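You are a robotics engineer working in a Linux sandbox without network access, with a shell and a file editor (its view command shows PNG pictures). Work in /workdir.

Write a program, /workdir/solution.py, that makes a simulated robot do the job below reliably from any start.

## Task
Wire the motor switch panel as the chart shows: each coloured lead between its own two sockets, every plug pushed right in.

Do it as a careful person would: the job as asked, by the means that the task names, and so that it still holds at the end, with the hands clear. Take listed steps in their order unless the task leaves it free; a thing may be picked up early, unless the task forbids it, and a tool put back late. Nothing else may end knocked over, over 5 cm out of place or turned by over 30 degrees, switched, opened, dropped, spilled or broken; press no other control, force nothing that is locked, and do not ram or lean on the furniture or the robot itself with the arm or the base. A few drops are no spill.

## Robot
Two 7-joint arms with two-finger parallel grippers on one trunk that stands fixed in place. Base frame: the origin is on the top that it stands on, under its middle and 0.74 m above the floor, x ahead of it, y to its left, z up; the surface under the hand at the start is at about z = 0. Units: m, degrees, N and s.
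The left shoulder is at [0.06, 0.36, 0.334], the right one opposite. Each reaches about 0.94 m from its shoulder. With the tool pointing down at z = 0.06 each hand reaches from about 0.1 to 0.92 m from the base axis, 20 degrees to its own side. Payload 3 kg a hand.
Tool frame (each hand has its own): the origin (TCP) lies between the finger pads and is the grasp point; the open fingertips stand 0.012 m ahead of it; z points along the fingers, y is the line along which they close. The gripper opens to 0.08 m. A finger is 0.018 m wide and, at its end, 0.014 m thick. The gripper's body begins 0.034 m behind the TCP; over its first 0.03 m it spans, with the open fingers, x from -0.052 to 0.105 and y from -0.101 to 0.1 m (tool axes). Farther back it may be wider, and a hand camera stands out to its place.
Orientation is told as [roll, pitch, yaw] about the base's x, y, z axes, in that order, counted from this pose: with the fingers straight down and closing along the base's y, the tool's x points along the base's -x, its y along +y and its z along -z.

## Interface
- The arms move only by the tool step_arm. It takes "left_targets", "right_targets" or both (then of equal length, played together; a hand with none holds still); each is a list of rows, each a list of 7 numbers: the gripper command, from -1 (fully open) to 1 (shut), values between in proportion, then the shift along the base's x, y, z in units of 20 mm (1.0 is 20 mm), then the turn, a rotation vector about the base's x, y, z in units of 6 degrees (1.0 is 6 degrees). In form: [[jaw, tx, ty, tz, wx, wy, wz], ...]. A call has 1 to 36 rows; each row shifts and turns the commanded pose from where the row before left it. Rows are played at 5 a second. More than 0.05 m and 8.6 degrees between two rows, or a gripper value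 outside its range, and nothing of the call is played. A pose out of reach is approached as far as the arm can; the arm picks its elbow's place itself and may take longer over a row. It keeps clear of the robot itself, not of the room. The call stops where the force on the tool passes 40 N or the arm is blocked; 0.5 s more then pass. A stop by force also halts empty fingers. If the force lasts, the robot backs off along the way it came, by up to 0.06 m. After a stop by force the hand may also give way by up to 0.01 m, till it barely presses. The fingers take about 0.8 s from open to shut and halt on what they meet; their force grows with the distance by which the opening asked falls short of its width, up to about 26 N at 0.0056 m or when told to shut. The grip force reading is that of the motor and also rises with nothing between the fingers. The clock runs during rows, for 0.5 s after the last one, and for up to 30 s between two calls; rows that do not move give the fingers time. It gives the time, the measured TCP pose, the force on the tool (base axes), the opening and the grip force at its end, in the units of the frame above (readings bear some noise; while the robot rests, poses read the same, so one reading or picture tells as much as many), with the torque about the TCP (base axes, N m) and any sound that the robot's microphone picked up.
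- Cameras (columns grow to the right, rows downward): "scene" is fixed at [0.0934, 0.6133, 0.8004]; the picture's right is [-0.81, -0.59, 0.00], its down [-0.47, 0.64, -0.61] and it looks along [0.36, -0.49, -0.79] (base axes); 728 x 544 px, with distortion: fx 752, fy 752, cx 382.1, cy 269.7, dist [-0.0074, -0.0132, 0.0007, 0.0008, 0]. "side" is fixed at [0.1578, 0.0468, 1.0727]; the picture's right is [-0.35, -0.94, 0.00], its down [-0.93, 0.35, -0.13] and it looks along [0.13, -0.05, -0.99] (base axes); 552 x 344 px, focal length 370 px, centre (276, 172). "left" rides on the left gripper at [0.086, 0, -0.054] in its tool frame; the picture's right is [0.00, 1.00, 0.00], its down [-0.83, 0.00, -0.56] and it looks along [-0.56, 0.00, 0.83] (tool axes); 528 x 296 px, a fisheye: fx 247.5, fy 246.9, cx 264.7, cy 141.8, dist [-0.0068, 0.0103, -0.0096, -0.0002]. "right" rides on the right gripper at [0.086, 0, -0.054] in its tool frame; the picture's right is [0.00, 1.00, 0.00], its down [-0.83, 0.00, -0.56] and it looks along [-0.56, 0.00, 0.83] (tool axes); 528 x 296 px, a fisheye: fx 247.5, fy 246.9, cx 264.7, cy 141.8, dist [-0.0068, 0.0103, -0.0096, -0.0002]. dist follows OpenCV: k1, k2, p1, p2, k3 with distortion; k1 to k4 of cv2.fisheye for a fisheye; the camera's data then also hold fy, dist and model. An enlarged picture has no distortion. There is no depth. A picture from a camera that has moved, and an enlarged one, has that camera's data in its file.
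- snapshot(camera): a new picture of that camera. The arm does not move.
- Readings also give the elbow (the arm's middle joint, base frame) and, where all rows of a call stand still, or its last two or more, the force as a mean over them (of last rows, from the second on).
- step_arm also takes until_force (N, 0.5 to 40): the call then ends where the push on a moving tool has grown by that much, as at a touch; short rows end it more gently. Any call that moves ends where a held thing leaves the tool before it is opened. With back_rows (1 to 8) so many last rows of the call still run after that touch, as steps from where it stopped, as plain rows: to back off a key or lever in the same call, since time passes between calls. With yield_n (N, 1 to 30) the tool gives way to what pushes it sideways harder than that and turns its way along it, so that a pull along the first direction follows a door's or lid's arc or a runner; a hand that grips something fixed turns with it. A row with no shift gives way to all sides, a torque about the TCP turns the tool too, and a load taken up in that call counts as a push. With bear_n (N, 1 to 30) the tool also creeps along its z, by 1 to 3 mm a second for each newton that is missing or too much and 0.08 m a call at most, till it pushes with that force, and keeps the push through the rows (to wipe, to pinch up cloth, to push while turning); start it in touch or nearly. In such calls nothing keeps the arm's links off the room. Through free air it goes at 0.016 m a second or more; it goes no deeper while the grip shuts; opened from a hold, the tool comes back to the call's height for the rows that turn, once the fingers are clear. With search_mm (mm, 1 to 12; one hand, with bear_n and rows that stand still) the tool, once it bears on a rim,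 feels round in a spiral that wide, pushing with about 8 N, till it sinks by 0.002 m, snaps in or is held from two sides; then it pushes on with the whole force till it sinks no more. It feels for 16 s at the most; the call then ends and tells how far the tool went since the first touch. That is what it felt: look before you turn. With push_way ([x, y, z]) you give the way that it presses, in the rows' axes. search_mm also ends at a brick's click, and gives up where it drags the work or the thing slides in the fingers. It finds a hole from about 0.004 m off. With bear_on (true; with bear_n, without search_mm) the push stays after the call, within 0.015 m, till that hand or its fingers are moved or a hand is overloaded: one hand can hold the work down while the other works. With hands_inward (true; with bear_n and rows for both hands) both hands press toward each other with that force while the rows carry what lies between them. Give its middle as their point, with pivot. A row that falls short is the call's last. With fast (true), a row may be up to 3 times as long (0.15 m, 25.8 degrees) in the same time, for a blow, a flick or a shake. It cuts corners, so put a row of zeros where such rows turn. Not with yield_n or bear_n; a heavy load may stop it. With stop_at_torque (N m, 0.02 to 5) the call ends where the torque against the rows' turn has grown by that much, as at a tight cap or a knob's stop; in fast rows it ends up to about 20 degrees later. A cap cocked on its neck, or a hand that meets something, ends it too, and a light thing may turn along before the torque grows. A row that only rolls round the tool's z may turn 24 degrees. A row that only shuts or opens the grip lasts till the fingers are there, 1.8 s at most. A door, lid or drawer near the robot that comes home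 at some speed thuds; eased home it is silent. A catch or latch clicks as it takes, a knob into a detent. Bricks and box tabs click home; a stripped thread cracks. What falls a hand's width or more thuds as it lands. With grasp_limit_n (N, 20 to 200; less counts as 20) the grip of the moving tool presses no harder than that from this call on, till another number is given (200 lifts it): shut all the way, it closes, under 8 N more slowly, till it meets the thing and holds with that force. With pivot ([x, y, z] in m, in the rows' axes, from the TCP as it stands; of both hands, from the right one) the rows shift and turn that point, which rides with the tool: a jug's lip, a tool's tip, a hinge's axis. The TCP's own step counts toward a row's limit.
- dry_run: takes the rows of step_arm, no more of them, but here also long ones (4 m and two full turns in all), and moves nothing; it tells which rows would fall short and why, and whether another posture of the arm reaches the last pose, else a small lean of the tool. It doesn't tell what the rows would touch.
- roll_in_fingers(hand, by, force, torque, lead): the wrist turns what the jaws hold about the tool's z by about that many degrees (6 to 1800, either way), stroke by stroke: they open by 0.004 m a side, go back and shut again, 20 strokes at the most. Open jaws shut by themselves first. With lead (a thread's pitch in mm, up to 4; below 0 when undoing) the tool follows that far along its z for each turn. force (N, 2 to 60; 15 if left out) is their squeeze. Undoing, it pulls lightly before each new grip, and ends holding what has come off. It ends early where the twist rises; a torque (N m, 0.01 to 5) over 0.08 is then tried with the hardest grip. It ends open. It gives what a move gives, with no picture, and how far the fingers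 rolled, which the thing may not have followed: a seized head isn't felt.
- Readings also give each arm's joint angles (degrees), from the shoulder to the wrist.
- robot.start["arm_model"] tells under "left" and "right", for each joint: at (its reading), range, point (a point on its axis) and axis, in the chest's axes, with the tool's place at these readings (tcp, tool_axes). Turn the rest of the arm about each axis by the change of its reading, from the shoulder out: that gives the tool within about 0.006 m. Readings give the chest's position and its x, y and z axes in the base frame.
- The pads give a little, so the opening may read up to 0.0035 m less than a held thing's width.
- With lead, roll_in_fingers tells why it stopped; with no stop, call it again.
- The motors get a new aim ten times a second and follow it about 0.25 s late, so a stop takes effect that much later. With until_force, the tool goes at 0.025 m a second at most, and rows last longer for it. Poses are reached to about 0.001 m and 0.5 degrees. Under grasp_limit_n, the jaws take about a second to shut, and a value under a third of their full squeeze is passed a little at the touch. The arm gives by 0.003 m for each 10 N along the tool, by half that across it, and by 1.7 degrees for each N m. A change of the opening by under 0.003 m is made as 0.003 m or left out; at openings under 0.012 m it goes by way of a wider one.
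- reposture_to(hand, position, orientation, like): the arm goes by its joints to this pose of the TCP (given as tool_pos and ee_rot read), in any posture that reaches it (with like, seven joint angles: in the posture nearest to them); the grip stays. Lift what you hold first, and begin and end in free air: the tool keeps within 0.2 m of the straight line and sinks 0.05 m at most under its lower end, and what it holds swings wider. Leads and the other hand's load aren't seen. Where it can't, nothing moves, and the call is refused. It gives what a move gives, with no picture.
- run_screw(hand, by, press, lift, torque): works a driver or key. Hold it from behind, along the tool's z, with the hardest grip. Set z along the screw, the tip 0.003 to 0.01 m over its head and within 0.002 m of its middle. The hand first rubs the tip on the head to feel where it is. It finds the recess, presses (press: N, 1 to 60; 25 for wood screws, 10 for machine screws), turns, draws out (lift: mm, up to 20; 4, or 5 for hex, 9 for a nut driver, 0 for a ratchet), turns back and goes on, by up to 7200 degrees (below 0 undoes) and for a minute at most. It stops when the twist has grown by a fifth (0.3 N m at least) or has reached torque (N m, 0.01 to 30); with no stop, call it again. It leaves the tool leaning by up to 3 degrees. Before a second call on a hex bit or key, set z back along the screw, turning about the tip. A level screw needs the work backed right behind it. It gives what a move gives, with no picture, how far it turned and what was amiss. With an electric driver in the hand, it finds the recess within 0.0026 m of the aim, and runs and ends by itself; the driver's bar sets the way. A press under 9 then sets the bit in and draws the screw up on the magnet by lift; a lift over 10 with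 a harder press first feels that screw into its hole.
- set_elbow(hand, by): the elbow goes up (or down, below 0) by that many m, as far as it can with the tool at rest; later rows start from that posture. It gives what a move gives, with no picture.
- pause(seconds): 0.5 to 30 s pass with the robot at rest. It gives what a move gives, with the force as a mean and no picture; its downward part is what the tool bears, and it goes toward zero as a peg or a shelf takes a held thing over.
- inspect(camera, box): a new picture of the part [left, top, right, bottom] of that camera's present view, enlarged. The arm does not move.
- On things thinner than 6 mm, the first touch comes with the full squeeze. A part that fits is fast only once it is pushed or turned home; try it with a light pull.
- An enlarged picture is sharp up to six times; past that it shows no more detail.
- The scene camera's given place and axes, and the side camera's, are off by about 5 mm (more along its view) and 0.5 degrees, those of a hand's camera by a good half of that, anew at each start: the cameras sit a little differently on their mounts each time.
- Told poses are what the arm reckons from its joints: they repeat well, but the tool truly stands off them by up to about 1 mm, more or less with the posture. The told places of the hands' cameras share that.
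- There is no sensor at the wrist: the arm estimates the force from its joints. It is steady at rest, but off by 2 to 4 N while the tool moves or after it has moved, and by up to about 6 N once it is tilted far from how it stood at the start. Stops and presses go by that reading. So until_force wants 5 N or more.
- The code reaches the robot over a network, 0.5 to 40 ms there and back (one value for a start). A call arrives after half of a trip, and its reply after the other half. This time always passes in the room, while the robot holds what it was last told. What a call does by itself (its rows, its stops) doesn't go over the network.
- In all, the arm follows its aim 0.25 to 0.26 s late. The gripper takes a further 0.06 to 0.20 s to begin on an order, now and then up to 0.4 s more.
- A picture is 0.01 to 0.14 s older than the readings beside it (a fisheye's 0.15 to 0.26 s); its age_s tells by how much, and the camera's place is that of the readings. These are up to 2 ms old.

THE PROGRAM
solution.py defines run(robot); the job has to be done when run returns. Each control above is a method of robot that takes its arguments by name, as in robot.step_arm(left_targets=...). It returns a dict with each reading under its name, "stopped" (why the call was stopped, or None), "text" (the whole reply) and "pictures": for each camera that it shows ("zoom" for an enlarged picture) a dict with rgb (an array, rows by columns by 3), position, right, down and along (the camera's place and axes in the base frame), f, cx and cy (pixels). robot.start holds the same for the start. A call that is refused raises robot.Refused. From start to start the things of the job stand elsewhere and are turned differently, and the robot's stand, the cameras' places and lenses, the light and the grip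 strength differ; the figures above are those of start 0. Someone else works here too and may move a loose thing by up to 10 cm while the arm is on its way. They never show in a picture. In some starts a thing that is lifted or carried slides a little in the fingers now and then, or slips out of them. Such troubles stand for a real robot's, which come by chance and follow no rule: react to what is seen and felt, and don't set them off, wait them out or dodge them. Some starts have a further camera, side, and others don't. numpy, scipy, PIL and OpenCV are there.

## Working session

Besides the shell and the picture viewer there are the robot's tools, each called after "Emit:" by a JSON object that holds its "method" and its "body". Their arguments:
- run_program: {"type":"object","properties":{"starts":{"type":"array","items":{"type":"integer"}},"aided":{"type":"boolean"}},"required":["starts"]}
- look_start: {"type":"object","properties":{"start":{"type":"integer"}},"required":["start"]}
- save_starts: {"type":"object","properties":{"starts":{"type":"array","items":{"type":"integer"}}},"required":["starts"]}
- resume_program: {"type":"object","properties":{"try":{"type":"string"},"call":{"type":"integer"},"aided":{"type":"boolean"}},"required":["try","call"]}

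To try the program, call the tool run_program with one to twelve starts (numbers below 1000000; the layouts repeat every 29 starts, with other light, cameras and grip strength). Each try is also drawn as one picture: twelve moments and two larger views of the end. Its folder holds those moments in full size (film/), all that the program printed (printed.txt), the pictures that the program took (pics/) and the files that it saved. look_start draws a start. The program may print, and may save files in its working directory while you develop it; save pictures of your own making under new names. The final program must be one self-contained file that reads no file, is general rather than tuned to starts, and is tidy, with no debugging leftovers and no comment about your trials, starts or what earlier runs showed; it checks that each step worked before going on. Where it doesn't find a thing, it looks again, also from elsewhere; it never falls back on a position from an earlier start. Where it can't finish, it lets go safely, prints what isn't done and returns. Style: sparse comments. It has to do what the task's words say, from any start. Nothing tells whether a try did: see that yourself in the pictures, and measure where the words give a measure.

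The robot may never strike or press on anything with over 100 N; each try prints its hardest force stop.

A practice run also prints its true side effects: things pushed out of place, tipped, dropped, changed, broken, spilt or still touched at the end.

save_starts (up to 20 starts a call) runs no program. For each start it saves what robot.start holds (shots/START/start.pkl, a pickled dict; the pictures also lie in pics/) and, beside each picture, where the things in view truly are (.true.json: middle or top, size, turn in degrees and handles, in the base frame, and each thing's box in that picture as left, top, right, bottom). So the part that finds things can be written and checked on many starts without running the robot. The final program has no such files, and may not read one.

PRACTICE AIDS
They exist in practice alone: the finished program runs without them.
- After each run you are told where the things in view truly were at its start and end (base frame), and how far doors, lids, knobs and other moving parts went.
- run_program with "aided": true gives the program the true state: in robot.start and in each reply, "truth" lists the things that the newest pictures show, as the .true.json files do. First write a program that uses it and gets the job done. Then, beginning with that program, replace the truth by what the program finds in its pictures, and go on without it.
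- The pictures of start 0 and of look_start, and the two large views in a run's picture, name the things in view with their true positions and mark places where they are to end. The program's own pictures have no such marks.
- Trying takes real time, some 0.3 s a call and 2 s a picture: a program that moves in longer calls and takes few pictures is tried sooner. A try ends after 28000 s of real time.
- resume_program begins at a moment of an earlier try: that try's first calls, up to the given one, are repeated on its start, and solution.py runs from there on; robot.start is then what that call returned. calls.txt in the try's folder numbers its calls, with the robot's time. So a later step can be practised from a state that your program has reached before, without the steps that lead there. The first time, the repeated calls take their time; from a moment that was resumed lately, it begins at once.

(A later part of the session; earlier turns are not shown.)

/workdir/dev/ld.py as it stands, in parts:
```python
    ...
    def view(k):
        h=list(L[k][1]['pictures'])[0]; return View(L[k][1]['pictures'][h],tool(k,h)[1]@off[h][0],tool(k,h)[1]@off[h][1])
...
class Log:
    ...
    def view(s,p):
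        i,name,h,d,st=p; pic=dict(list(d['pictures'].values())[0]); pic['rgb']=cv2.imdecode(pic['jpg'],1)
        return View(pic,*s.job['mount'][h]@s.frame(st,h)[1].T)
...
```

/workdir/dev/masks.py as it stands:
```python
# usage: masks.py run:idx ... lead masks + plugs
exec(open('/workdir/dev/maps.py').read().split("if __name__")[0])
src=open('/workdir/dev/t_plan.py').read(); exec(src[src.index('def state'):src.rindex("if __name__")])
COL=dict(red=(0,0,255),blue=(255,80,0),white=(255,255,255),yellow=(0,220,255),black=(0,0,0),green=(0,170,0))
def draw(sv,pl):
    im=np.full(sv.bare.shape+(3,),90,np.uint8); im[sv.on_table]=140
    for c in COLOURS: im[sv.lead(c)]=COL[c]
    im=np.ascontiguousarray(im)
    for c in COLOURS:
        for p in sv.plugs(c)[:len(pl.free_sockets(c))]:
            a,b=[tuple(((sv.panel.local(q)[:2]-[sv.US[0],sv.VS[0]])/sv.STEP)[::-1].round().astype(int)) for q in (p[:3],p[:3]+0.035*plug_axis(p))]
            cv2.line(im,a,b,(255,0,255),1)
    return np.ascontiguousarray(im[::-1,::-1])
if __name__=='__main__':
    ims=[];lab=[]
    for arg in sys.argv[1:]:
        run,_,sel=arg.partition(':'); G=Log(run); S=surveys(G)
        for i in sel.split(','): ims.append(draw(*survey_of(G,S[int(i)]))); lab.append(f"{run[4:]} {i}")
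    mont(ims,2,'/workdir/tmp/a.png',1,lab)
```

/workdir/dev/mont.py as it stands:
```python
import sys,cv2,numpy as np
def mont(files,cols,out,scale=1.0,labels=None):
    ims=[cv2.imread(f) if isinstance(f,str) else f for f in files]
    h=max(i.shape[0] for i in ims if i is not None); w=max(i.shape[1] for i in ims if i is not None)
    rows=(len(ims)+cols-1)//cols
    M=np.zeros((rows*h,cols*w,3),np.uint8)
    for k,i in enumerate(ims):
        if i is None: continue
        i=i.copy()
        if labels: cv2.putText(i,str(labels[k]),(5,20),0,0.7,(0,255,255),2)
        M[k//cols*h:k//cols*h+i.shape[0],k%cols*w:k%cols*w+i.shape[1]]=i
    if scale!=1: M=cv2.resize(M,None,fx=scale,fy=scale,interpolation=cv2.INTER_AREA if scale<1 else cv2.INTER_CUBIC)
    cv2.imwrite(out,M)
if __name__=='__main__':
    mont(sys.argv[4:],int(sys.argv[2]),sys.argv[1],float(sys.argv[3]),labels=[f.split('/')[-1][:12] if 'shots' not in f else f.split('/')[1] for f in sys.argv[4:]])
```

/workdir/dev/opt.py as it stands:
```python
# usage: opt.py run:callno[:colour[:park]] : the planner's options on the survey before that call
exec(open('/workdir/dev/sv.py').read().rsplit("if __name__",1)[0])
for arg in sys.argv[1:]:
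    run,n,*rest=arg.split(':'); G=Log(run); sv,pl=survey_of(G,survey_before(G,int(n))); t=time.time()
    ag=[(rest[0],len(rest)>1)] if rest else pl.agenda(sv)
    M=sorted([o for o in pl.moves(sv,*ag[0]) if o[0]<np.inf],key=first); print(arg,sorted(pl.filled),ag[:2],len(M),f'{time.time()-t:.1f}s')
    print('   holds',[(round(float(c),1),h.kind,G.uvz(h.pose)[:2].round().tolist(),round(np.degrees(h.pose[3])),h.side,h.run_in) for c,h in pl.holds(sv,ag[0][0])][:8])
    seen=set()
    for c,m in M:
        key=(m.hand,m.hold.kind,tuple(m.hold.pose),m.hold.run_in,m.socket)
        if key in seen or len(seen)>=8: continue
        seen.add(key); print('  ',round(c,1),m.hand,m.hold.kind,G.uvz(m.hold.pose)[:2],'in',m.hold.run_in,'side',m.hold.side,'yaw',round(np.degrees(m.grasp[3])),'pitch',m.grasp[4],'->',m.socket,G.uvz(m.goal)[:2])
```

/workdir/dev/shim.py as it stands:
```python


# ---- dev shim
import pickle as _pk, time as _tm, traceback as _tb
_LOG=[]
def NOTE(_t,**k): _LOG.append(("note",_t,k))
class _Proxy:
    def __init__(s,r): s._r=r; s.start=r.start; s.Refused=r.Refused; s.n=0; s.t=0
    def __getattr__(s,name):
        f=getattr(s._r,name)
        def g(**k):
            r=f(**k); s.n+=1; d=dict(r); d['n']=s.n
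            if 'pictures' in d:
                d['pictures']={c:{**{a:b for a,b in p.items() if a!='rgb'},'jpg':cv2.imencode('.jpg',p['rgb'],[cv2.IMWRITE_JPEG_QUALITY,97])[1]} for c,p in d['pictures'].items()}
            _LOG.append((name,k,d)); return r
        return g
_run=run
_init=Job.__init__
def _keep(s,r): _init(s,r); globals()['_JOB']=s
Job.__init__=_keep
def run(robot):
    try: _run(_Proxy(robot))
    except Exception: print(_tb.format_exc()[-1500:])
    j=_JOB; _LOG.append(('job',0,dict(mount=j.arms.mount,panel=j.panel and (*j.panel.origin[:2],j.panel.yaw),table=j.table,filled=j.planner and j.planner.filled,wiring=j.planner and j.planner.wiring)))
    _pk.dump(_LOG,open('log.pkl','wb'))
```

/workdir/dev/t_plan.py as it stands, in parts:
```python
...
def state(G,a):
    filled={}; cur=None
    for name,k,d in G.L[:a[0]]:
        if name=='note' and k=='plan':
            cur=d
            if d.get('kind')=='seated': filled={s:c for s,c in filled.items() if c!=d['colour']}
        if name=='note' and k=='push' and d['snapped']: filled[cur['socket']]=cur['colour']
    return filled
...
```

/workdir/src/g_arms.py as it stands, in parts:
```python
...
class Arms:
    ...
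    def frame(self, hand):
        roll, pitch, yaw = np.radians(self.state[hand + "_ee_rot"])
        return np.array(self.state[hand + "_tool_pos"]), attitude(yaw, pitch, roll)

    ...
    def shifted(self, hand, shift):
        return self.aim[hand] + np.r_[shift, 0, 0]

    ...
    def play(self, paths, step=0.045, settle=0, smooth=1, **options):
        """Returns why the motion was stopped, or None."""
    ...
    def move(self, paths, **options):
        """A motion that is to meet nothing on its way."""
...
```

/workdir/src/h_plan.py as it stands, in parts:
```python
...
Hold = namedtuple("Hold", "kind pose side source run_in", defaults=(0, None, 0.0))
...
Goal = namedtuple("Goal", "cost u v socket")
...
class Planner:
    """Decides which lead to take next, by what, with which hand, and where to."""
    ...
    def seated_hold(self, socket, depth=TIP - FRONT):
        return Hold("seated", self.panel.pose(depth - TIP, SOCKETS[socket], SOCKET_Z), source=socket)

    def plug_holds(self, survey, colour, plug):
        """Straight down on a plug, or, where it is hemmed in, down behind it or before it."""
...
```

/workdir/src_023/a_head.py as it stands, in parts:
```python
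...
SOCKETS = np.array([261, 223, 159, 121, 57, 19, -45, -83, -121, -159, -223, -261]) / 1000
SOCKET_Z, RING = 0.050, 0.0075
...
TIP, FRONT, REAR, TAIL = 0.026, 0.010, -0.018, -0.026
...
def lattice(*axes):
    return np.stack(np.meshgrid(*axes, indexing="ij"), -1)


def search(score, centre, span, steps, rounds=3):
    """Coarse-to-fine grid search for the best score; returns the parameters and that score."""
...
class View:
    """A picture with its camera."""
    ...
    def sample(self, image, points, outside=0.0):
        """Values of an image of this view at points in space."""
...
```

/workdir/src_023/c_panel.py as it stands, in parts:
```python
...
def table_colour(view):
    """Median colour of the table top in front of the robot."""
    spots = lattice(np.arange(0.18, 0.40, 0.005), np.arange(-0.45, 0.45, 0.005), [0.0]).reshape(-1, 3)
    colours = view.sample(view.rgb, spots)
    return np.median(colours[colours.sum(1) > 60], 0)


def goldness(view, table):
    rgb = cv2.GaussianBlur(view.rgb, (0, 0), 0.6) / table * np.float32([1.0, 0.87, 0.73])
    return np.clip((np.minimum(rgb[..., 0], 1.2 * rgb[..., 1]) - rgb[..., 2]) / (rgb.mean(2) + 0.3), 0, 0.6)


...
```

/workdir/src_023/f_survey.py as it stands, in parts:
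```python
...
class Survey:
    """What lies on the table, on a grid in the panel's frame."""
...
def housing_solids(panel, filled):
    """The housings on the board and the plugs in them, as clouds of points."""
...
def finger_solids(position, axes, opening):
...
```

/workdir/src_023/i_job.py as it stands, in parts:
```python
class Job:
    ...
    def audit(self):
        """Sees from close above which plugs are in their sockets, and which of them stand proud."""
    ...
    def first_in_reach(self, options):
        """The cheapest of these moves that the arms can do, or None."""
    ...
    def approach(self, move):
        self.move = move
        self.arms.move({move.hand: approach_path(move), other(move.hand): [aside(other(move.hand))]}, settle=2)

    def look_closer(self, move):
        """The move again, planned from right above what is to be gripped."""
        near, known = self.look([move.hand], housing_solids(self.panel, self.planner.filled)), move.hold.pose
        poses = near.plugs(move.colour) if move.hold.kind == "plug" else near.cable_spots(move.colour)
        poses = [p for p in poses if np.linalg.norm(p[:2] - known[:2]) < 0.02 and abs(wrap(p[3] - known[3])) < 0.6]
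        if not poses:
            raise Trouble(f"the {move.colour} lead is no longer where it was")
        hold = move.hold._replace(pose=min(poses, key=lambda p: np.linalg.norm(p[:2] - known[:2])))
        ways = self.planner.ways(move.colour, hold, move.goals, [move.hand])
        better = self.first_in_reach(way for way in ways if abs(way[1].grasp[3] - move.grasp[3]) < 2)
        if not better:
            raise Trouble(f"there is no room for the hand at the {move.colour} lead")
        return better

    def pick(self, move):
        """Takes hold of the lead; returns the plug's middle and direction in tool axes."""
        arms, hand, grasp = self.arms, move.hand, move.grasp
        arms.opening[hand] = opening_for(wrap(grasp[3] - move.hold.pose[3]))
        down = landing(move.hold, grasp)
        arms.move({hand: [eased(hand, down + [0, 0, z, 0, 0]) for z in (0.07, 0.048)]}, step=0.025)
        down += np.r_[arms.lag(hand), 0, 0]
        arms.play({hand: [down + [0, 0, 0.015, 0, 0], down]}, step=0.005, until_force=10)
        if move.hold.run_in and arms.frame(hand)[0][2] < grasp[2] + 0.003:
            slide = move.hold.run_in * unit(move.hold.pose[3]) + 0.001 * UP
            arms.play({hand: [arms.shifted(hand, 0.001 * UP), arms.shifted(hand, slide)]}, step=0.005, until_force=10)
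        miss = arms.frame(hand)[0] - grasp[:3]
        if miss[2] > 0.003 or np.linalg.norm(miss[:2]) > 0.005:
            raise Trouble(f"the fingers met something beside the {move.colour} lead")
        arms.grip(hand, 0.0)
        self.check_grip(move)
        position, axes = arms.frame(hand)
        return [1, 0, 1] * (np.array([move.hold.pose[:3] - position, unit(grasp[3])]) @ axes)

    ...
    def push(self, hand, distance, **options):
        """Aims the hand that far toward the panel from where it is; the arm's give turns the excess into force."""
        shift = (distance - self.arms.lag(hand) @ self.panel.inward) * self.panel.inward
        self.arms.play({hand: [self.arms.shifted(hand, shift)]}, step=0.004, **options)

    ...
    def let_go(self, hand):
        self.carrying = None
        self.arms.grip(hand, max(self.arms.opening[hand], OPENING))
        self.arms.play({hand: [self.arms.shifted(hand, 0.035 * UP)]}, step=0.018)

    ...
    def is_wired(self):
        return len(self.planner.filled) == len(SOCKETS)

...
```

```bash
cd /workdir && cat > /tmp/s.py <<'EOF'
exec(open('/workdir/dev/ld.py').read())
for s in range(29):
    st=pickle.load(open(f'/workdir/shots/{s}/start.pkl','rb'))
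    v=View(st['pictures']['scene'])
    step=0.002; xs,ys=np.arange(0.32,0.62,step),np.arange(-0.6,0.6,step)
    gold=goldness(v,table_colour(v)); spots=lattice(xs,ys,[SOCKET_Z])[:,:,0]
    rings=v.sample(gold,spots); rings=rings-ndimage.uniform_filter(rings,15)
    rings=ndimage.gaussian_filter(np.clip(ndimage.maximum_filter(rings,3),0,0.15),1)
    def row_score(poses):
        x,y,yaw=poses.T[...,None]
        return ndimage.map_coordinates(rings,[(x-SOCKETS*np.sin(yaw)-xs[0])/step,(y+SOCKETS*np.cos(yaw)-ys[0])/step],order=0).sum(1)
    p,sc=search(row_score,[0.42,0,0],[0.08,0.2,0.04],[41,101,9],rounds=1)
    known=[]
    for r in sorted(glob.glob('/workdir/runs/0[12]*')):
        n=int(r.split('start')[1])
        if n%29==s:
            try: G=Log(r.split('/')[-1]); known=[(n,np.round(G.job['panel'][:2],3).tolist())]
            except Exception: pass
    print(s,np.round(p,3).tolist(),round(float(sc),2),known)
EOF
python3 /tmp/s.py
```

```text
0 [0.444, -0.036, 0.01] 1.78 [(29, [0.429, -0.041])]
1 [0.376, -0.036, 0.01] 1.77 [(1, [0.379, -0.041])]
2 [0.432, -0.144, 0.0] 1.8 [(31, [0.429, -0.141])]
3 [0.436, -0.088, 0.0] 1.78 [(32, [0.429, -0.092])]
4 [0.444, -0.04, 0.0] 1.79 [(4, [0.429, -0.042])]
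5 [0.428, -0.024, 0.01] 1.78 [(34, [0.428, -0.042])]
6 [0.432, -0.032, 0.0] 1.79 [(35, [0.429, -0.041])]
7 [0.428, 0.068, 0.0] 1.8 [(36, [0.428, 0.06])]
8 [0.42, -0.028, 0.01] 1.79 [(8, [0.429, -0.041])]
9 [0.436, -0.04, 0.0] 1.8 [(38, [0.429, -0.041])]
10 [0.432, 0.012, 0.0] 1.77 [(39, [0.428, 0.007])]
11 [0.428, -0.036, 0.0] 1.73 [(40, [0.429, -0.042])]
12 [0.436, -0.084, 0.0] 1.77 [(41, [0.428, -0.091])]
13 [0.452, -0.056, 0.0] 1.75 []
14 [0.428, 0.004, 0.0] 1.78 []
15 [0.436, -0.036, 0.0] 1.24 []
16 [0.424, -0.052, -0.01] 1.78 [(16, [0.429, -0.041])]
17 [0.428, -0.04, 0.0] 1.8 []
18 [0.436, -0.052, 0.01] 1.78 []
19 [0.428, -0.056, 0.0] 1.77 [(19, [0.429, -0.041])]
20 [0.432, -0.044, -0.01] 1.76 []
21 [0.444, -0.032, 0.0] 1.8 []
22 [0.428, -0.056, -0.01] 1.79 []
23 [0.412, -0.044, 0.01] 1.67 []
24 [0.424, -0.14, 0.0] 1.8 [(24, [0.429, -0.141])]
25 [0.436, -0.14, 0.0] 1.8 [(25, [0.428, -0.141])]
26 [0.432, 0.116, 0.01] 1.78 [(26, [0.429, 0.108])]
27 [0.368, 0.056, 0.01] 1.79 [(27, [0.379, 0.059])]
28 [0.436, 0.008, 0.0] 1.78 [(28, [0.431, 0.008])]
```

```bash
cd /workdir && python3 - <<'EOF'
def sub(f,a,b):
    s=open(f).read(); assert s.count(a)==1,(f,a,s.count(a)); open(f,'w').write(s.replace(a,b))
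sub('src/i_job.py','''        hold = move.hold._replace(pose=min(poses, key=lambda p: np.linalg.norm(p[:2] - known[:2])))
        ways = self.planner.ways(move.colour, hold, move.goals, [move.hand])
        better = self.first_in_reach(way for way in ways if abs(way[1].grasp[3] - move.grasp[3]) < 2)
''','''        pose, planner = min(poses, key=lambda p: np.linalg.norm(p[:2] - known[:2])), self.planner
        holds = planner.plug_holds(near, move.colour, pose) if move.hold.kind == "plug" else [(0, Hold("cable", pose))]
        ways = [(base + cost, way) for base, hold in holds
                for cost, way in planner.ways(move.colour, hold._replace(side=move.hold.side), move.goals, [move.hand])]
        better = self.first_in_reach(way for way in ways if abs(way[1].grasp[3] - move.grasp[3]) < 2)
''')
sub('src/i_job.py','''        if miss[2] > 0.003 or np.linalg.norm(miss[:2]) > 0.005:
''','''        if miss[2] > 0.0012 + 0.001 * bool(move.hold.run_in) or np.linalg.norm(miss[:2]) > 0.005:
''')
sub('src/i_job.py','''        if move.hold.run_in and arms.frame(hand)[0][2] < grasp[2] + 0.003:
''','''        if move.hold.run_in and arms.frame(hand)[0][2] < grasp[2] + 0.0012:
''')
EOF
python3 dev/opt.py 023_start31:15 023_start31:33 023_start31:272 023_start31:288 023_start32:33 023_start41:33
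```

```text
023_start31:15 [] [('yellow', True), ('green', True)] 484 4.0s
   holds [(0.0, 'plug', [-119.0, 280.0], 3, -1, 0.0), (3.0, 'plug', [-119.0, 280.0], 3, -1, 0.02), (3.0, 'plug', [-119.0, 280.0], 3, -1, -0.012), (3.5, 'plug', [-116.0, 234.0], 4, 1, 0.0), (7.7, 'plug', [-116.0, 234.0], 4, 1, 0.02), (4.1, 'plug', [-116.0, 234.0], 4, 1, -0.036), (9.0, 'cable', [-157.0, 276.0], 0, -1, 0.0), (9.0, 'cable', [-195.0, 224.0], 0, 1, 0.0)]
   4.7 right plug [-119.  280.] in 0.0 side -1 yaw 3 pitch 0.0 -> None [  11. -530.]
   6.2 right plug [-116.  234.] in 0.0 side 1 yaw 4 pitch 0.0 -> None [ -49. -620.]
   6.3 left plug [-119.  280.] in 0.0 side -1 yaw 3 pitch 0.0 -> None [ 71. 590.]
   6.7 right plug [-116.  234.] in -0.036 side 1 yaw 4 pitch 0.0 -> None [ -49. -620.]
   7.0 left plug [-116.  234.] in 0.0 side 1 yaw 4 pitch 0.0 -> None [ 71. 560.]
   7.5 left plug [-116.  234.] in -0.036 side 1 yaw 4 pitch 0.0 -> None [ 71. 560.]
   7.7 right plug [-119.  280.] in 0.02 side -1 yaw 3 pitch 0.0 -> None [  11. -530.]
   7.7 right plug [-119.  280.] in -0.012 side -1 yaw 3 pitch 0.0 -> None [  11. -530.]
023_start31:33 [] [('green', True), ('blue', False)] 353 3.4s
   holds [(0.0, 'plug', [-56.0, 202.0], -7, -1, 0.0), (3.0, 'plug', [-56.0, 202.0], -7, -1, 0.02), (3.0, 'plug', [-56.0, 202.0], -7, -1, -0.012), (0.0, 'plug', [-61.0, 156.0], -7, 1, 0.0), (3.0, 'plug', [-61.0, 156.0], -7, 1, 0.02), (3.0, 'plug', [-61.0, 156.0], -7, 1, -0.012), (9.0, 'cable', [-85.0, 204.0], -10, -1, 0.0), (9.0, 'cable', [-101.0, 206.0], -10, -1, 0.0)]
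   12.0 right plug [-56.3 201.6] in 0.0 side -1 yaw -7 pitch 0.0 -> None [  11. -410.]
   14.7 right plug [-61. 156.] in 0.0 side 1 yaw -7 pitch 0.0 -> None [  11. -470.]
   15.0 right plug [-56.3 201.6] in 0.02 side -1 yaw -7 pitch 0.0 -> None [  11. -410.]
   15.2 left plug [-61. 156.] in 0.0 side 1 yaw -7 pitch 0.0 -> None [ 71. 560.]
   15.4 left plug [-56.3 201.6] in 0.0 side -1 yaw -7 pitch 0.0 -> None [ 71. 590.]
   16.3 right plug [-56.3 201.6] in -0.012 side -1 yaw -7 pitch -0.13 -> None [   9.9 -410. ]
   17.7 right plug [-61. 156.] in 0.02 side 1 yaw -7 pitch 0.0 -> None [  11. -470.]
   18.2 right plug [-61. 156.] in -0.012 side 1 yaw -1 pitch 0.0 -> None [  11. -470.]
023_start31:272 [0, 1, 2, 3, 4, 5, 6, 7, 8, 10] [('green', False)] 129 1.9s
   holds [(0.0, 'plug', [80.0, 562.0], 8, 1, 0.0), (3.0, 'plug', [80.0, 562.0], 8, 1, 0.02), (3.0, 'plug', [80.0, 562.0], 8, 1, -0.012), (0.0, 'plug', [57.0, 626.0], 15, -1, 0.0), (3.0, 'plug', [57.0, 626.0], 15, -1, 0.02), (3.0, 'plug', [57.0, 626.0], 15, -1, -0.012)]
   15.5 left plug [ 57.4 625.6] in 0.0 side -1 yaw 15 pitch 0.0 -> None [-49. 470.]
   17.4 left plug [ 79.7 561.6] in 0.0 side 1 yaw 8 pitch 0.0 -> None [-49. 410.]
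   18.5 left plug [ 57.4 625.6] in 0.02 side -1 yaw 15 pitch 0.0 -> None [-49. 470.]
   18.5 left plug [ 57.4 625.6] in -0.012 side -1 yaw 15 pitch 0.0 -> None [-49. 470.]
   20.4 left plug [ 79.7 561.6] in 0.02 side 1 yaw 8 pitch 0.0 -> None [-49. 410.]
   20.4 left plug [ 79.7 561.6] in -0.012 side 1 yaw 8 pitch 0.0 -> None [-49. 410.]
   34.5 left plug [ 57.4 625.6] in 0.0 side -1 yaw 15 pitch -0.25 -> 9 [ -47.3 -159. ]
   35.0 left plug [ 79.7 561.6] in 0.0 side 1 yaw 8 pitch -0.25 -> 9 [ -47.3 -159. ]
023_start31:288 [0, 1, 2, 3, 4, 5, 6, 7, 8, 10] [('green', False)] 237 2.2s
   holds [(0.0, 'plug', [81.0, 441.0], 8, 1, 0.0), (3.0, 'plug', [81.0, 441.0], 8, 1, 0.02), (3.0, 'plug', [81.0, 441.0], 8, 1, -0.012), (0.0, 'plug', [59.0, 504.0], 9, -1, 0.0), (3.0, 'plug', [59.0, 504.0], 9, -1, 0.02), (3.0, 'plug', [59.0, 504.0], 9, -1, -0.012)]
   19.9 right plug [ 80.7 441.3] in 0.0 side 1 yaw 8 pitch -0.13 -> None [  69.9 -620. ]
   20.0 left plug [ 80.7 441.3] in 0.0 side 1 yaw 8 pitch 0.0 -> None [ 71. 560.]
   20.1 left plug [ 59.  503.6] in 0.0 side -1 yaw 9 pitch 0.0 -> None [ 71. 620.]
   22.9 right plug [ 80.7 441.3] in 0.02 side 1 yaw 8 pitch -0.13 -> None [  69.9 -620. ]
   23.0 left plug [ 80.7 441.3] in -0.012 side 1 yaw 8 pitch 0.0 -> None [ 71. 560.]
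   23.1 left plug [ 80.7 441.3] in 0.02 side 1 yaw 8 pitch 0.0 -> None [ 71. 560.]
   23.1 left plug [ 59.  503.6] in -0.012 side -1 yaw 9 pitch 0.0 -> None [ 71. 620.]
   23.2 right plug [ 80.7 441.3] in -0.012 side 1 yaw 8 pitch -0.25 -> None [-111.3  410. ]
023_start32:33 [] [('green', True), ('blue', False)] 159 2.9s
   holds [(0.0, 'plug', [-58.0, 180.0], 12, -1, 0.0), (3.0, 'plug', [-58.0, 180.0], 12, -1, 0.02), (3.0, 'plug', [-58.0, 180.0], 12, -1, -0.012), (0.0, 'plug', [-47.0, 135.0], 14, 1, 0.0), (3.0, 'plug', [-47.0, 135.0], 14, 1, 0.02), (3.0, 'plug', [-47.0, 135.0], 14, 1, -0.012)]
   12.6 right plug [-57.7 180. ] in 0.0 side -1 yaw 12 pitch 0.0 -> None [  71. -440.]
   15.6 right plug [-57.7 180. ] in 0.02 side -1 yaw 12 pitch 0.0 -> None [  71. -440.]
   16.1 right plug [-47.  135.3] in 0.0 side 1 yaw 14 pitch -0.25 -> None [  68.7 -500. ]
   16.3 right plug [-57.7 180. ] in -0.012 side -1 yaw 6 pitch -0.13 -> None [  69.9 -440. ]
   16.4 left plug [-57.7 180. ] in 0.0 side -1 yaw 12 pitch -0.13 -> None [ 69.9 590. ]
   17.8 left plug [-47.  135.3] in 0.0 side 1 yaw 14 pitch -0.25 -> None [ 68.7 560. ]
   19.1 right plug [-47.  135.3] in 0.02 side 1 yaw 14 pitch -0.25 -> None [  68.7 -500. ]
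   19.5 left plug [-57.7 180. ] in 0.02 side -1 yaw 12 pitch -0.13 -> None [ 69.9 590. ]
023_start41:33 [] [('green', True), ('blue', False)] 261 3.2s
   holds [(0.0, 'plug', [-115.0, 144.0], 2, 1, 0.0), (3.0, 'plug', [-115.0, 144.0], 2, 1, 0.02), (3.0, 'plug', [-115.0, 144.0], 2, 1, -0.012), (0.0, 'plug', [-116.0, 190.0], 1, -1, 0.0), (3.0, 'plug', [-116.0, 190.0], 1, -1, 0.02), (3.0, 'plug', [-116.0, 190.0], 1, -1, -0.012)]
   15.1 right plug [-116.3  190. ] in 0.0 side -1 yaw 1 pitch 0.0 -> None [-109. -560.]
   15.7 left plug [-114.7  144.3] in 0.0 side 1 yaw 2 pitch 0.0 -> None [ 71. 530.]
   16.3 left plug [-116.3  190. ] in 0.0 side -1 yaw 1 pitch 0.0 -> None [ 71. 590.]
   16.7 right plug [-114.7  144.3] in 0.0 side 1 yaw 2 pitch 0.0 -> None [-109. -620.]
   18.1 right plug [-116.3  190. ] in 0.02 side -1 yaw 1 pitch 0.0 -> None [-109. -560.]
   18.1 right plug [-116.3  190. ] in -0.012 side -1 yaw 1 pitch 0.0 -> None [-109. -560.]
   18.7 left plug [-114.7  144.3] in -0.012 side 1 yaw 2 pitch 0.0 -> None [ 71. 530.]
   18.7 left plug [-114.7  144.3] in 0.02 side 1 yaw 2 pitch 0.0 -> None [ 71. 530.]
```

```bash
cd /workdir && cat dev/sv.py | head -40; cat > dev/t_crowd.py <<'EOF'
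# near-look crowding at every plug pick
exec(open('/workdir/dev/ld.py').read())
for run in sys.argv[1:]:
    G=Log(run); pl=Planner(G.panel,G.job['wiring']); prev=None; out=[]; st=None; filled={}
    for i,(name,k,d) in enumerate(G.L):
        if name=='step_arm':
            st=d
            if d.get('heard')=='snap' and plan['socket'] is not None: filled[plan['socket']]=plan['colour']
        if name=='snapshot': pic=[p for p in G.pics if p[0]==i][0]
        if name=='note' and k=='plan':
            if prev=='plan' and d['kind']=='plug' and pic[2]==d['hand'] and G.frame(st,d['hand'])[0][2]<0.12:
                h=d['hand']; near=Survey(G.panel,[G.view(pic)],housing_solids(G.panel,filled)+finger_solids(*G.frame(st,h),0.02))
                hs=pl.plug_holds(near,d['colour'],d['plug'])
                if hs[0][0]>0.5 or d['run_in']: out.append(f"#{pic[3]['n']} {d['colour']} in={d['run_in']} "+' '.join(f'{c:.1f}({x.run_in})' for c,x in hs))
            plan=d; prev=None if prev=='plan' else 'plan'
        elif name=='note': prev=None
    print(run,*out,sep='\n   ')
EOF
python3 dev/t_crowd.py 023_start29 023_start32 023_start34 023_start35 023_start36 023_start38 023_start39 023_start40 023_start41 023_start31
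```

```text
# usage: sv.py run:callno ... : the survey before that call, as picture and masks
exec(open('/workdir/dev/masks.py').read().rsplit("if __name__",1)[0])
def survey_before(G,n): return [s for s in surveys(G) if s[0][3]['n']<n and s[0][4]['left_tool_pos'][2]>0.25][-1]
if __name__=='__main__':
    ims=[];lab=[]
    for arg in sys.argv[1:]:
        run,_,sel=arg.partition(':'); G=Log(run)
        for n in sel.split(','):
            s=survey_before(G,int(n)); ims+=[rect(G,*s,res=0.002,u=(0.2,-0.33),v=0.68),draw(*survey_of(G,s))]; lab+=[f"{run[4:]} {n}",""]
    mont(ims,2,'/workdir/tmp/a.png',1,lab)
023_start29
   #110 yellow in=-0.024 8.9(0.0) 12.2(0.02) 5.7(-0.024)
023_start32
023_start34
   #31 green in=0.035 6.9(0.0) 5.1(0.035) 12.1(-0.012)
   #109 yellow in=-0.012 4.0(0.0) 6.1(0.05) 4.2(-0.012)
023_start35
023_start36
023_start38
   #106 yellow in=-0.024 9.0(0.0) 12.3(0.02) 5.7(-0.024)
023_start39
023_start40
   #107 yellow in=-0.024 8.0(0.0) 9.8(0.05) 5.4(-0.024)
023_start41
023_start31
   #230 black in=-0.012 0.0(0.0) 3.0(0.02) 3.0(-0.012)
   #308 green in=0.02 6.0(0.0) 4.8(0.02) 16.8(-0.036)
   #334 green in=0.02 7.3(0.0) 5.2(0.02) 10.2(-0.024)
   #351 green in=-0.012 5.8(0.0) 4.7(0.035) 8.3(-0.012)
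   #427 green in=0.0 5.2(0.0) 10.1(0.02) 6.9(-0.024)
   #451 green in=0.02 4.6(0.0) 8.6(0.02) 5.9(-0.024)
   #501 green in=0.0 15.1(0.0) 13.0(0.05) 23.8(-0.012)
   #741 yellow in=0.0 8.4(0.0) 6.7(0.05) 5.6(-0.036)
   #770 yellow in=0.05 0.1(0.0) 7.8(0.05) 3.0(-0.012)
   #985 yellow in=0.05 13.7(0.0) 8.4(0.05) 7.4(-0.036)
   #1136 yellow in=0.0 2.8(0.0) 3.8(0.035) 3.8(-0.012)
   #1145 yellow in=-0.012 2.0(0.0) 3.6(0.035) 3.6(-0.012)
   #1187 yellow in=0.0 8.3(0.0) 9.6(0.035) 11.3(-0.012)
```

```bash
cd /workdir && cat >> dev/t_pick.py <<'EOF'
print()
for p in sorted({r[4] for r in rows}):
    R=[r for r in rows if r[4]==p and r[3]=='plug' and r[5][2]<1 ]
    if R: dz=np.array([r[7][2]-r[6][2] for r in R]); print(p,len(R),'dFz',np.percentile(dz,[0,25,50,75,100]).round(1),'miss',np.percentile([r[5][2] for r in R],[0,50,100]).round(1),'moved z',np.percentile([r[8][2] for r in R],[0,50,100]).round(1))
R=sorted([r for r in rows if r[3]=='plug' and r[5][2]<1],key=lambda r:r[6][2]-r[7][2])[:8]
for r in R: print(r[0],r[1],r[2],r[4],'miss',r[5].round(1),'F0',r[6],'F1',r[7],'moved',r[8].round(1),'w',r[9])
EOF
python3 dev/t_pick.py | tail -18; grep -h -i "hardest" -r runs/023_start29/*.txt | head -3; ls runs/023_start29
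```

```text
023_start31 571 green plug -0.25 miss [-0.3  0.   1.2] F0 [0.4, 1.5, 0.8] F1 [0.6, 1.5, 0.5] moved [ 0.1 -0.1 -0.1] w 0.0099 
023_start31 680 yellow plug 0.0 miss [-0.1  0.2  0.8] F0 [0.1, -2.3, -1.1] F1 [0.3, -2.6, -0.7] moved [ 0.3  0.2 -0.2] w 0.0099 
023_start34 114 yellow plug 0.0 miss [ 0.5 -0.2  1.5] F0 [2.1, -0.4, 0.0] F1 [2.3, -0.4, -0.1] moved [ 0.   0.  -0.1] w 0.0101 

-0.32 1 dFz [-0.6 -0.6 -0.6 -0.6 -0.6] miss [-0.3 -0.3 -0.3] moved z [0.6 0.6 0.6]
-0.3 2 dFz [-0.2 -0.2 -0.2 -0.1 -0.1] miss [0.1 0.2 0.3] moved z [0. 0. 0.]
-0.25 70 dFz [-2.5 -0.1  0.   0.3  2.6] miss [-1.1 -0.   0.6] moved z [-1.   0.   0.4]
-0.13 48 dFz [-1.8 -0.2  0.   0.2  1.2] miss [-0.9  0.1  0.8] moved z [-0.3  0.   1.1]
0.0 119 dFz [-2.9 -0.1  0.   0.2  1.4] miss [-1.1 -0.1  0.8] moved z [-1.1  0.   0.8]
0.2 7 dFz [-0.3 -0.1  0.   0.3  6.2] miss [-0.4  0.2  0.8] moved z [-0.1  0.   0.6]
023_start29 35 green 0.2 miss [-0.2  0.5  0.2] F0 [1.4, 0.2, 0.3] F1 [1.3, 1.1, 6.5] moved [ 0.4 -0.1  0.6] w 0.0106
023_start38 308 green -0.25 miss [-0.3  0.  -0.3] F0 [2.3, 1.8, 2.7] F1 [2.7, 1.2, 5.3] moved [-0.1 -0.1  0. ] w 0.0101
022_start25 125 yellow -0.25 miss [ 0.2  0.3 -0. ] F0 [0.6, -0.8, 0.4] F1 [0.7, -0.5, 2.7] moved [ 0.   0.  -0.1] w 0.0101
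022_start25 320 green -0.25 miss [-0.5 -0.  -0. ] F0 [-0.6, -0.6, 0.5] F1 [-1.4, 0.7, 2.2] moved [-0.1 -0.1  0. ] w 0.0109
023_start39 233 black -0.25 miss [-0.2  0.   0.5] F0 [-1.2, 1.2, 2.2] F1 [-0.7, -0.1, 3.9] moved [-1.1 -0.5 -0.1] w 0.0101
023_start31 1150 yellow 0.0 miss [-0.   0.6  0.7] F0 [0.6, -1.8, -1.4] F1 [-0.2, -1.5, 0.0] moved [-0.1 -0.3  0.1] w 0.0099
023_start36 206 black -0.25 miss [-0.5  0.3  0.3] F0 [1.1, -0.7, -0.2] F1 [1.2, -0.3, 1.2] moved [-0.1  0.   0.4] w 0.0099
023_start29 134 white 0.0 miss [-0.2  0.4 -0.3] F0 [0.7, -0.3, 2.7] F1 [0.2, -0.7, 4.1] moved [0.  0.3 0.3] w 0.0108
calls.txt
film
film.png
log.pkl
pics
printed.txt
solution.py
```

```bash
cd /workdir && cat dev/build.sh; sed -n 30,38p runs/023_start29/calls.txt | cut -c1-150; cat > solution.py <<'EOF'
def run(robot):
    def show(t,r): print(t,r['left_tool_pos'],r['left_force'],r['left_gripper_width'],r['left_gripper_force'],r['stopped'])
    show('start',robot.start)
    show('close',robot.step_arm(left_targets=[[1,0,0,0,0,0,0]]))
    robot.inspect(camera='left',box=[200,186,328,286])
    for i in range(4):
        show('open',robot.step_arm(left_targets=[[0.5,0,0,0,0,0,0]]))
        show('close',robot.step_arm(left_targets=[[1,0,0,0,0,0,0]]))
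EOF
```

```text
#!/bin/bash
cd /workdir; cat src/*.py dev/shim.py $@ > solution.py; python3 -c "import ast;ast.parse(open('solution.py').read())" && wc -l solution.py
30 54.0 s step_arm
31 54.0 s snapshot
32 54.4 s dry_run
33 55.4 s step_arm
34 58.1 s step_arm
35 58.8 s step_arm
36 62.1 s step_arm
37 68.5 s step_arm
38 73.4 s step_arm
```

Emit:
{"method": "resume_program", "body": {"try": "023_start29", "call": 34, "aided": true}}

```text
start 29: the program ran to its end; ended at 67 s after 10 calls; force stops 1, the hardest at 40 N; side effects: rail green a is still touched; picture: runs/024_start29/film.png
truly, at the start (base frame, m): yellow link lead middle [0.266, 0.234, 0.003]; yellow plug middle [0.35, 0.254, 0.006], turned -92.0 degrees; yellow plug middle [0.348, 0.208, 0.006], turned -92.0 degrees; green link lead middle [0.247, 0.145, 0.003]; green plug middle [0.332, 0.151, 0.006], turned -102.0 degrees; green plug middle [0.323, 0.106, 0.006], turned -101.0 degrees; blue link lead middle [0.26, -0.022, 0.003]; blue plug middle [0.379, 0.068, 0.006], turned -99.0 degrees; blue plug middle [0.345, -0.145, 0.006], turned -99.0 degrees; red link lead middle [0.246, -0.251, 0.003]; red plug middle [0.32, -0.207, 0.006], turned -75.0 degrees; red plug middle [0.332, -0.252, 0.006], turned -75.0 degrees; black link lead middle [0.299, -0.327, 0.003]; black plug middle [0.385, -0.324, 0.006], turned -103.0 degrees; black plug middle [0.374, -0.369, 0.006], turned -103.0 degrees; white link lead middle [0.303, 0.38, 0.003]
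truly, at the end (base frame, m): yellow link lead middle [0.417, -0.647, 0.004]; yellow plug middle [0.487, -0.604, 0.006], turned -83.0 degrees; yellow plug middle [0.509, -0.661, 0.007], turned -82.0 degrees; green link lead middle [0.248, 0.146, 0.003]; green plug middle [0.334, 0.151, 0.006], turned -102.0 degrees; green plug middle [0.323, 0.106, 0.006], turned -101.0 degrees; blue link lead middle [0.26, -0.022, 0.003]; blue plug middle [0.379, 0.068, 0.006], turned -99.0 degrees; blue plug middle [0.345, -0.145, 0.006], turned -99.0 degrees; red link lead middle [0.246, -0.251, 0.003]; red plug middle [0.32, -0.207, 0.006], turned -75.0 degrees; red plug middle [0.332, -0.252, 0.006], turned -75.0 degrees; black link lead middle [0.299, -0.327, 0.003]; black plug middle [0.385, -0.324, 0.006], turned -103.0 degrees; black plug middle [0.374, -0.369, 0.006], turned -103.0 degrees; white link lead middle [0.303, 0.38, 0.003]
start [0.3243, 0.1533, 0.0147] [1.4, 0.2, 0.3] 0.0205 0.0 None
close [0.3248, 0.1532, 0.0155] [1.3, 1.1, 6.5] 0.0106 34.0 stopped in row 1 (left hand): the force on the tool passed its limit at 40 N (the readings are from after the stop); the commanded pose is now the measured one
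open [0.3246, 0.1532, 0.0141] [2.4, -0.6, 0.6] 0.02 0.0 None
close [0.3246, 0.1533, 0.0141] [2.3, -0.5, 0.5] 0.0108 34.3 None
open [0.3246, 0.1533, 0.0141] [2.2, -0.7, 0.1] 0.0198 0.1 None
close [0.3246, 0.1533, 0.0141] [2.3, -0.4, 0.3] 0.0108 33.8 None
open [0.3246, 0.1533, 0.0141] [2.1, -0.6, 0.3] 0.0207 0.0 None
close [0.3246, 0.1533, 0.0141] [2.1, -0.6, 0.1] 0.0108 34.2 None
open [0.3246, 0.1533, 0.0141] [2.0, -0.8, 0.3] 0.0198 0.1 None
close [0.3246, 0.1533, 0.0141] [2.0, -0.6, 0.2] 0.0108 33.7 None
```

```bash
cd /workdir && cat > solution.py <<'EOF'
def run(robot):
    def show(t,r): print(t,r['time_s'],r['left_tool_pos'],r['left_force'],r['left_gripper_width'],r['left_gripper_force'],r['stopped'])
    show('start',robot.start)
    show('close',robot.step_arm(left_targets=[[1,0,0,0,0,0,0]],grasp_limit_n=20))
    show('full',robot.step_arm(left_targets=[[1,0,0,0,0,0,0]],grasp_limit_n=200))
    robot.inspect(camera='left',box=[200,186,328,286])
EOF
```

```text
(no output)
```

Emit:
{"method": "resume_program", "body": {"try": "023_start29", "call": 34}}

```text
start 29: the program ran to its end; ended at 60 s after 3 calls; force stops 1, the hardest at 40 N; side effects: rail green a is still touched; picture: runs/025_start29/film.png
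truly, at the start (base frame, m): yellow link lead middle [0.266, 0.234, 0.003]; yellow plug middle [0.35, 0.254, 0.006], turned -92.0 degrees; yellow plug middle [0.348, 0.208, 0.006], turned -92.0 degrees; green link lead middle [0.247, 0.145, 0.003]; green plug middle [0.332, 0.151, 0.006], turned -102.0 degrees; green plug middle [0.323, 0.106, 0.006], turned -101.0 degrees; blue link lead middle [0.26, -0.022, 0.003]; blue plug middle [0.379, 0.068, 0.006], turned -99.0 degrees; blue plug middle [0.345, -0.145, 0.006], turned -99.0 degrees; red link lead middle [0.246, -0.251, 0.003]; red plug middle [0.32, -0.207, 0.006], turned -75.0 degrees; red plug middle [0.332, -0.252, 0.006], turned -75.0 degrees; black link lead middle [0.299, -0.327, 0.003]; black plug middle [0.385, -0.324, 0.006], turned -103.0 degrees; black plug middle [0.374, -0.369, 0.006], turned -103.0 degrees; white link lead middle [0.303, 0.38, 0.003]
truly, at the end (base frame, m): yellow link lead middle [0.417, -0.647, 0.004]; yellow plug middle [0.487, -0.604, 0.006], turned -83.0 degrees; yellow plug middle [0.509, -0.661, 0.007], turned -82.0 degrees; green link lead middle [0.247, 0.146, 0.003]; green plug middle [0.332, 0.152, 0.006], turned -102.0 degrees; green plug middle [0.323, 0.106, 0.006], turned -101.0 degrees; blue link lead middle [0.26, -0.022, 0.003]; blue plug middle [0.379, 0.068, 0.006], turned -99.0 degrees; blue plug middle [0.345, -0.145, 0.006], turned -99.0 degrees; red link lead middle [0.246, -0.251, 0.003]; red plug middle [0.32, -0.207, 0.006], turned -75.0 degrees; red plug middle [0.332, -0.252, 0.006], turned -75.0 degrees; black link lead middle [0.299, -0.327, 0.003]; black plug middle [0.385, -0.324, 0.006], turned -103.0 degrees; black plug middle [0.374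, -0.369, 0.006], turned -103.0 degrees; white link lead middle [0.303, 0.38, 0.003]
start 58.1 [0.3243, 0.1533, 0.0147] [1.4, 0.2, 0.3] 0.0205 0.0 None
close 58.8 [0.3239, 0.1535, 0.0141] [2.6, -0.1, -1.1] 0.0145 0.1 stopped in row 1 (left hand): the force on the tool passed its limit at 40 N (the readings are from after the stop); the commanded pose is now the measured one
full 59.9 [0.3239, 0.1535, 0.0142] [2.4, -0.1, -0.3] 0.0106 33.7 None
```

```bash
cd /workdir && cat > dev/h_pull.py <<'EOF'


_adv=Job.advance
def _advance(s,failures):
    if s.is_wired() and not getattr(s,'pulled',False):
        s.pulled=True; arms,pl=s.arms,s.planner; print('wired at',arms.state['time_s'])
        rng=np.random.default_rng(int(abs(arms.robot.start['left_tool_pos'][0]+s.arms.state['time_s'])*1e4))
        for socket in map(int,rng.choice(12,2,replace=False)):
            s.audit(); print('proud before',s.proud)
            move=s.first_in_reach(pl.ways(pl.filled[socket],pl.seated_hold(socket),[Goal(0,-TIP,SOCKETS[socket],socket)]))
            if not move: print('cannot reach',socket); continue
            s.approach(move); s.pick(move); h=move.hand; x0=arms.frame(h)[0][0]
            for i in range(16):
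                arms.play({h:[arms.shifted(h,-0.0007*s.panel.inward)]})
                if x0-arms.frame(h)[0][0]>0.0018: break
            s.push(h,0.0); print('pulled',socket,round((x0-arms.frame(h)[0][0])*1000,1)); s.let_go(h)
    return _adv(s,failures)
Job.advance=_advance
_pa=Job.press_again
def _press(s,socket): print('press',socket,{k:round(float(v)*1000,1) for k,v in s.proud.items()}); _pa(s,socket)
Job.press_again=_press
EOF
bash dev/build.sh dev/h_pull.py
```

```text
1448 solution.py
```

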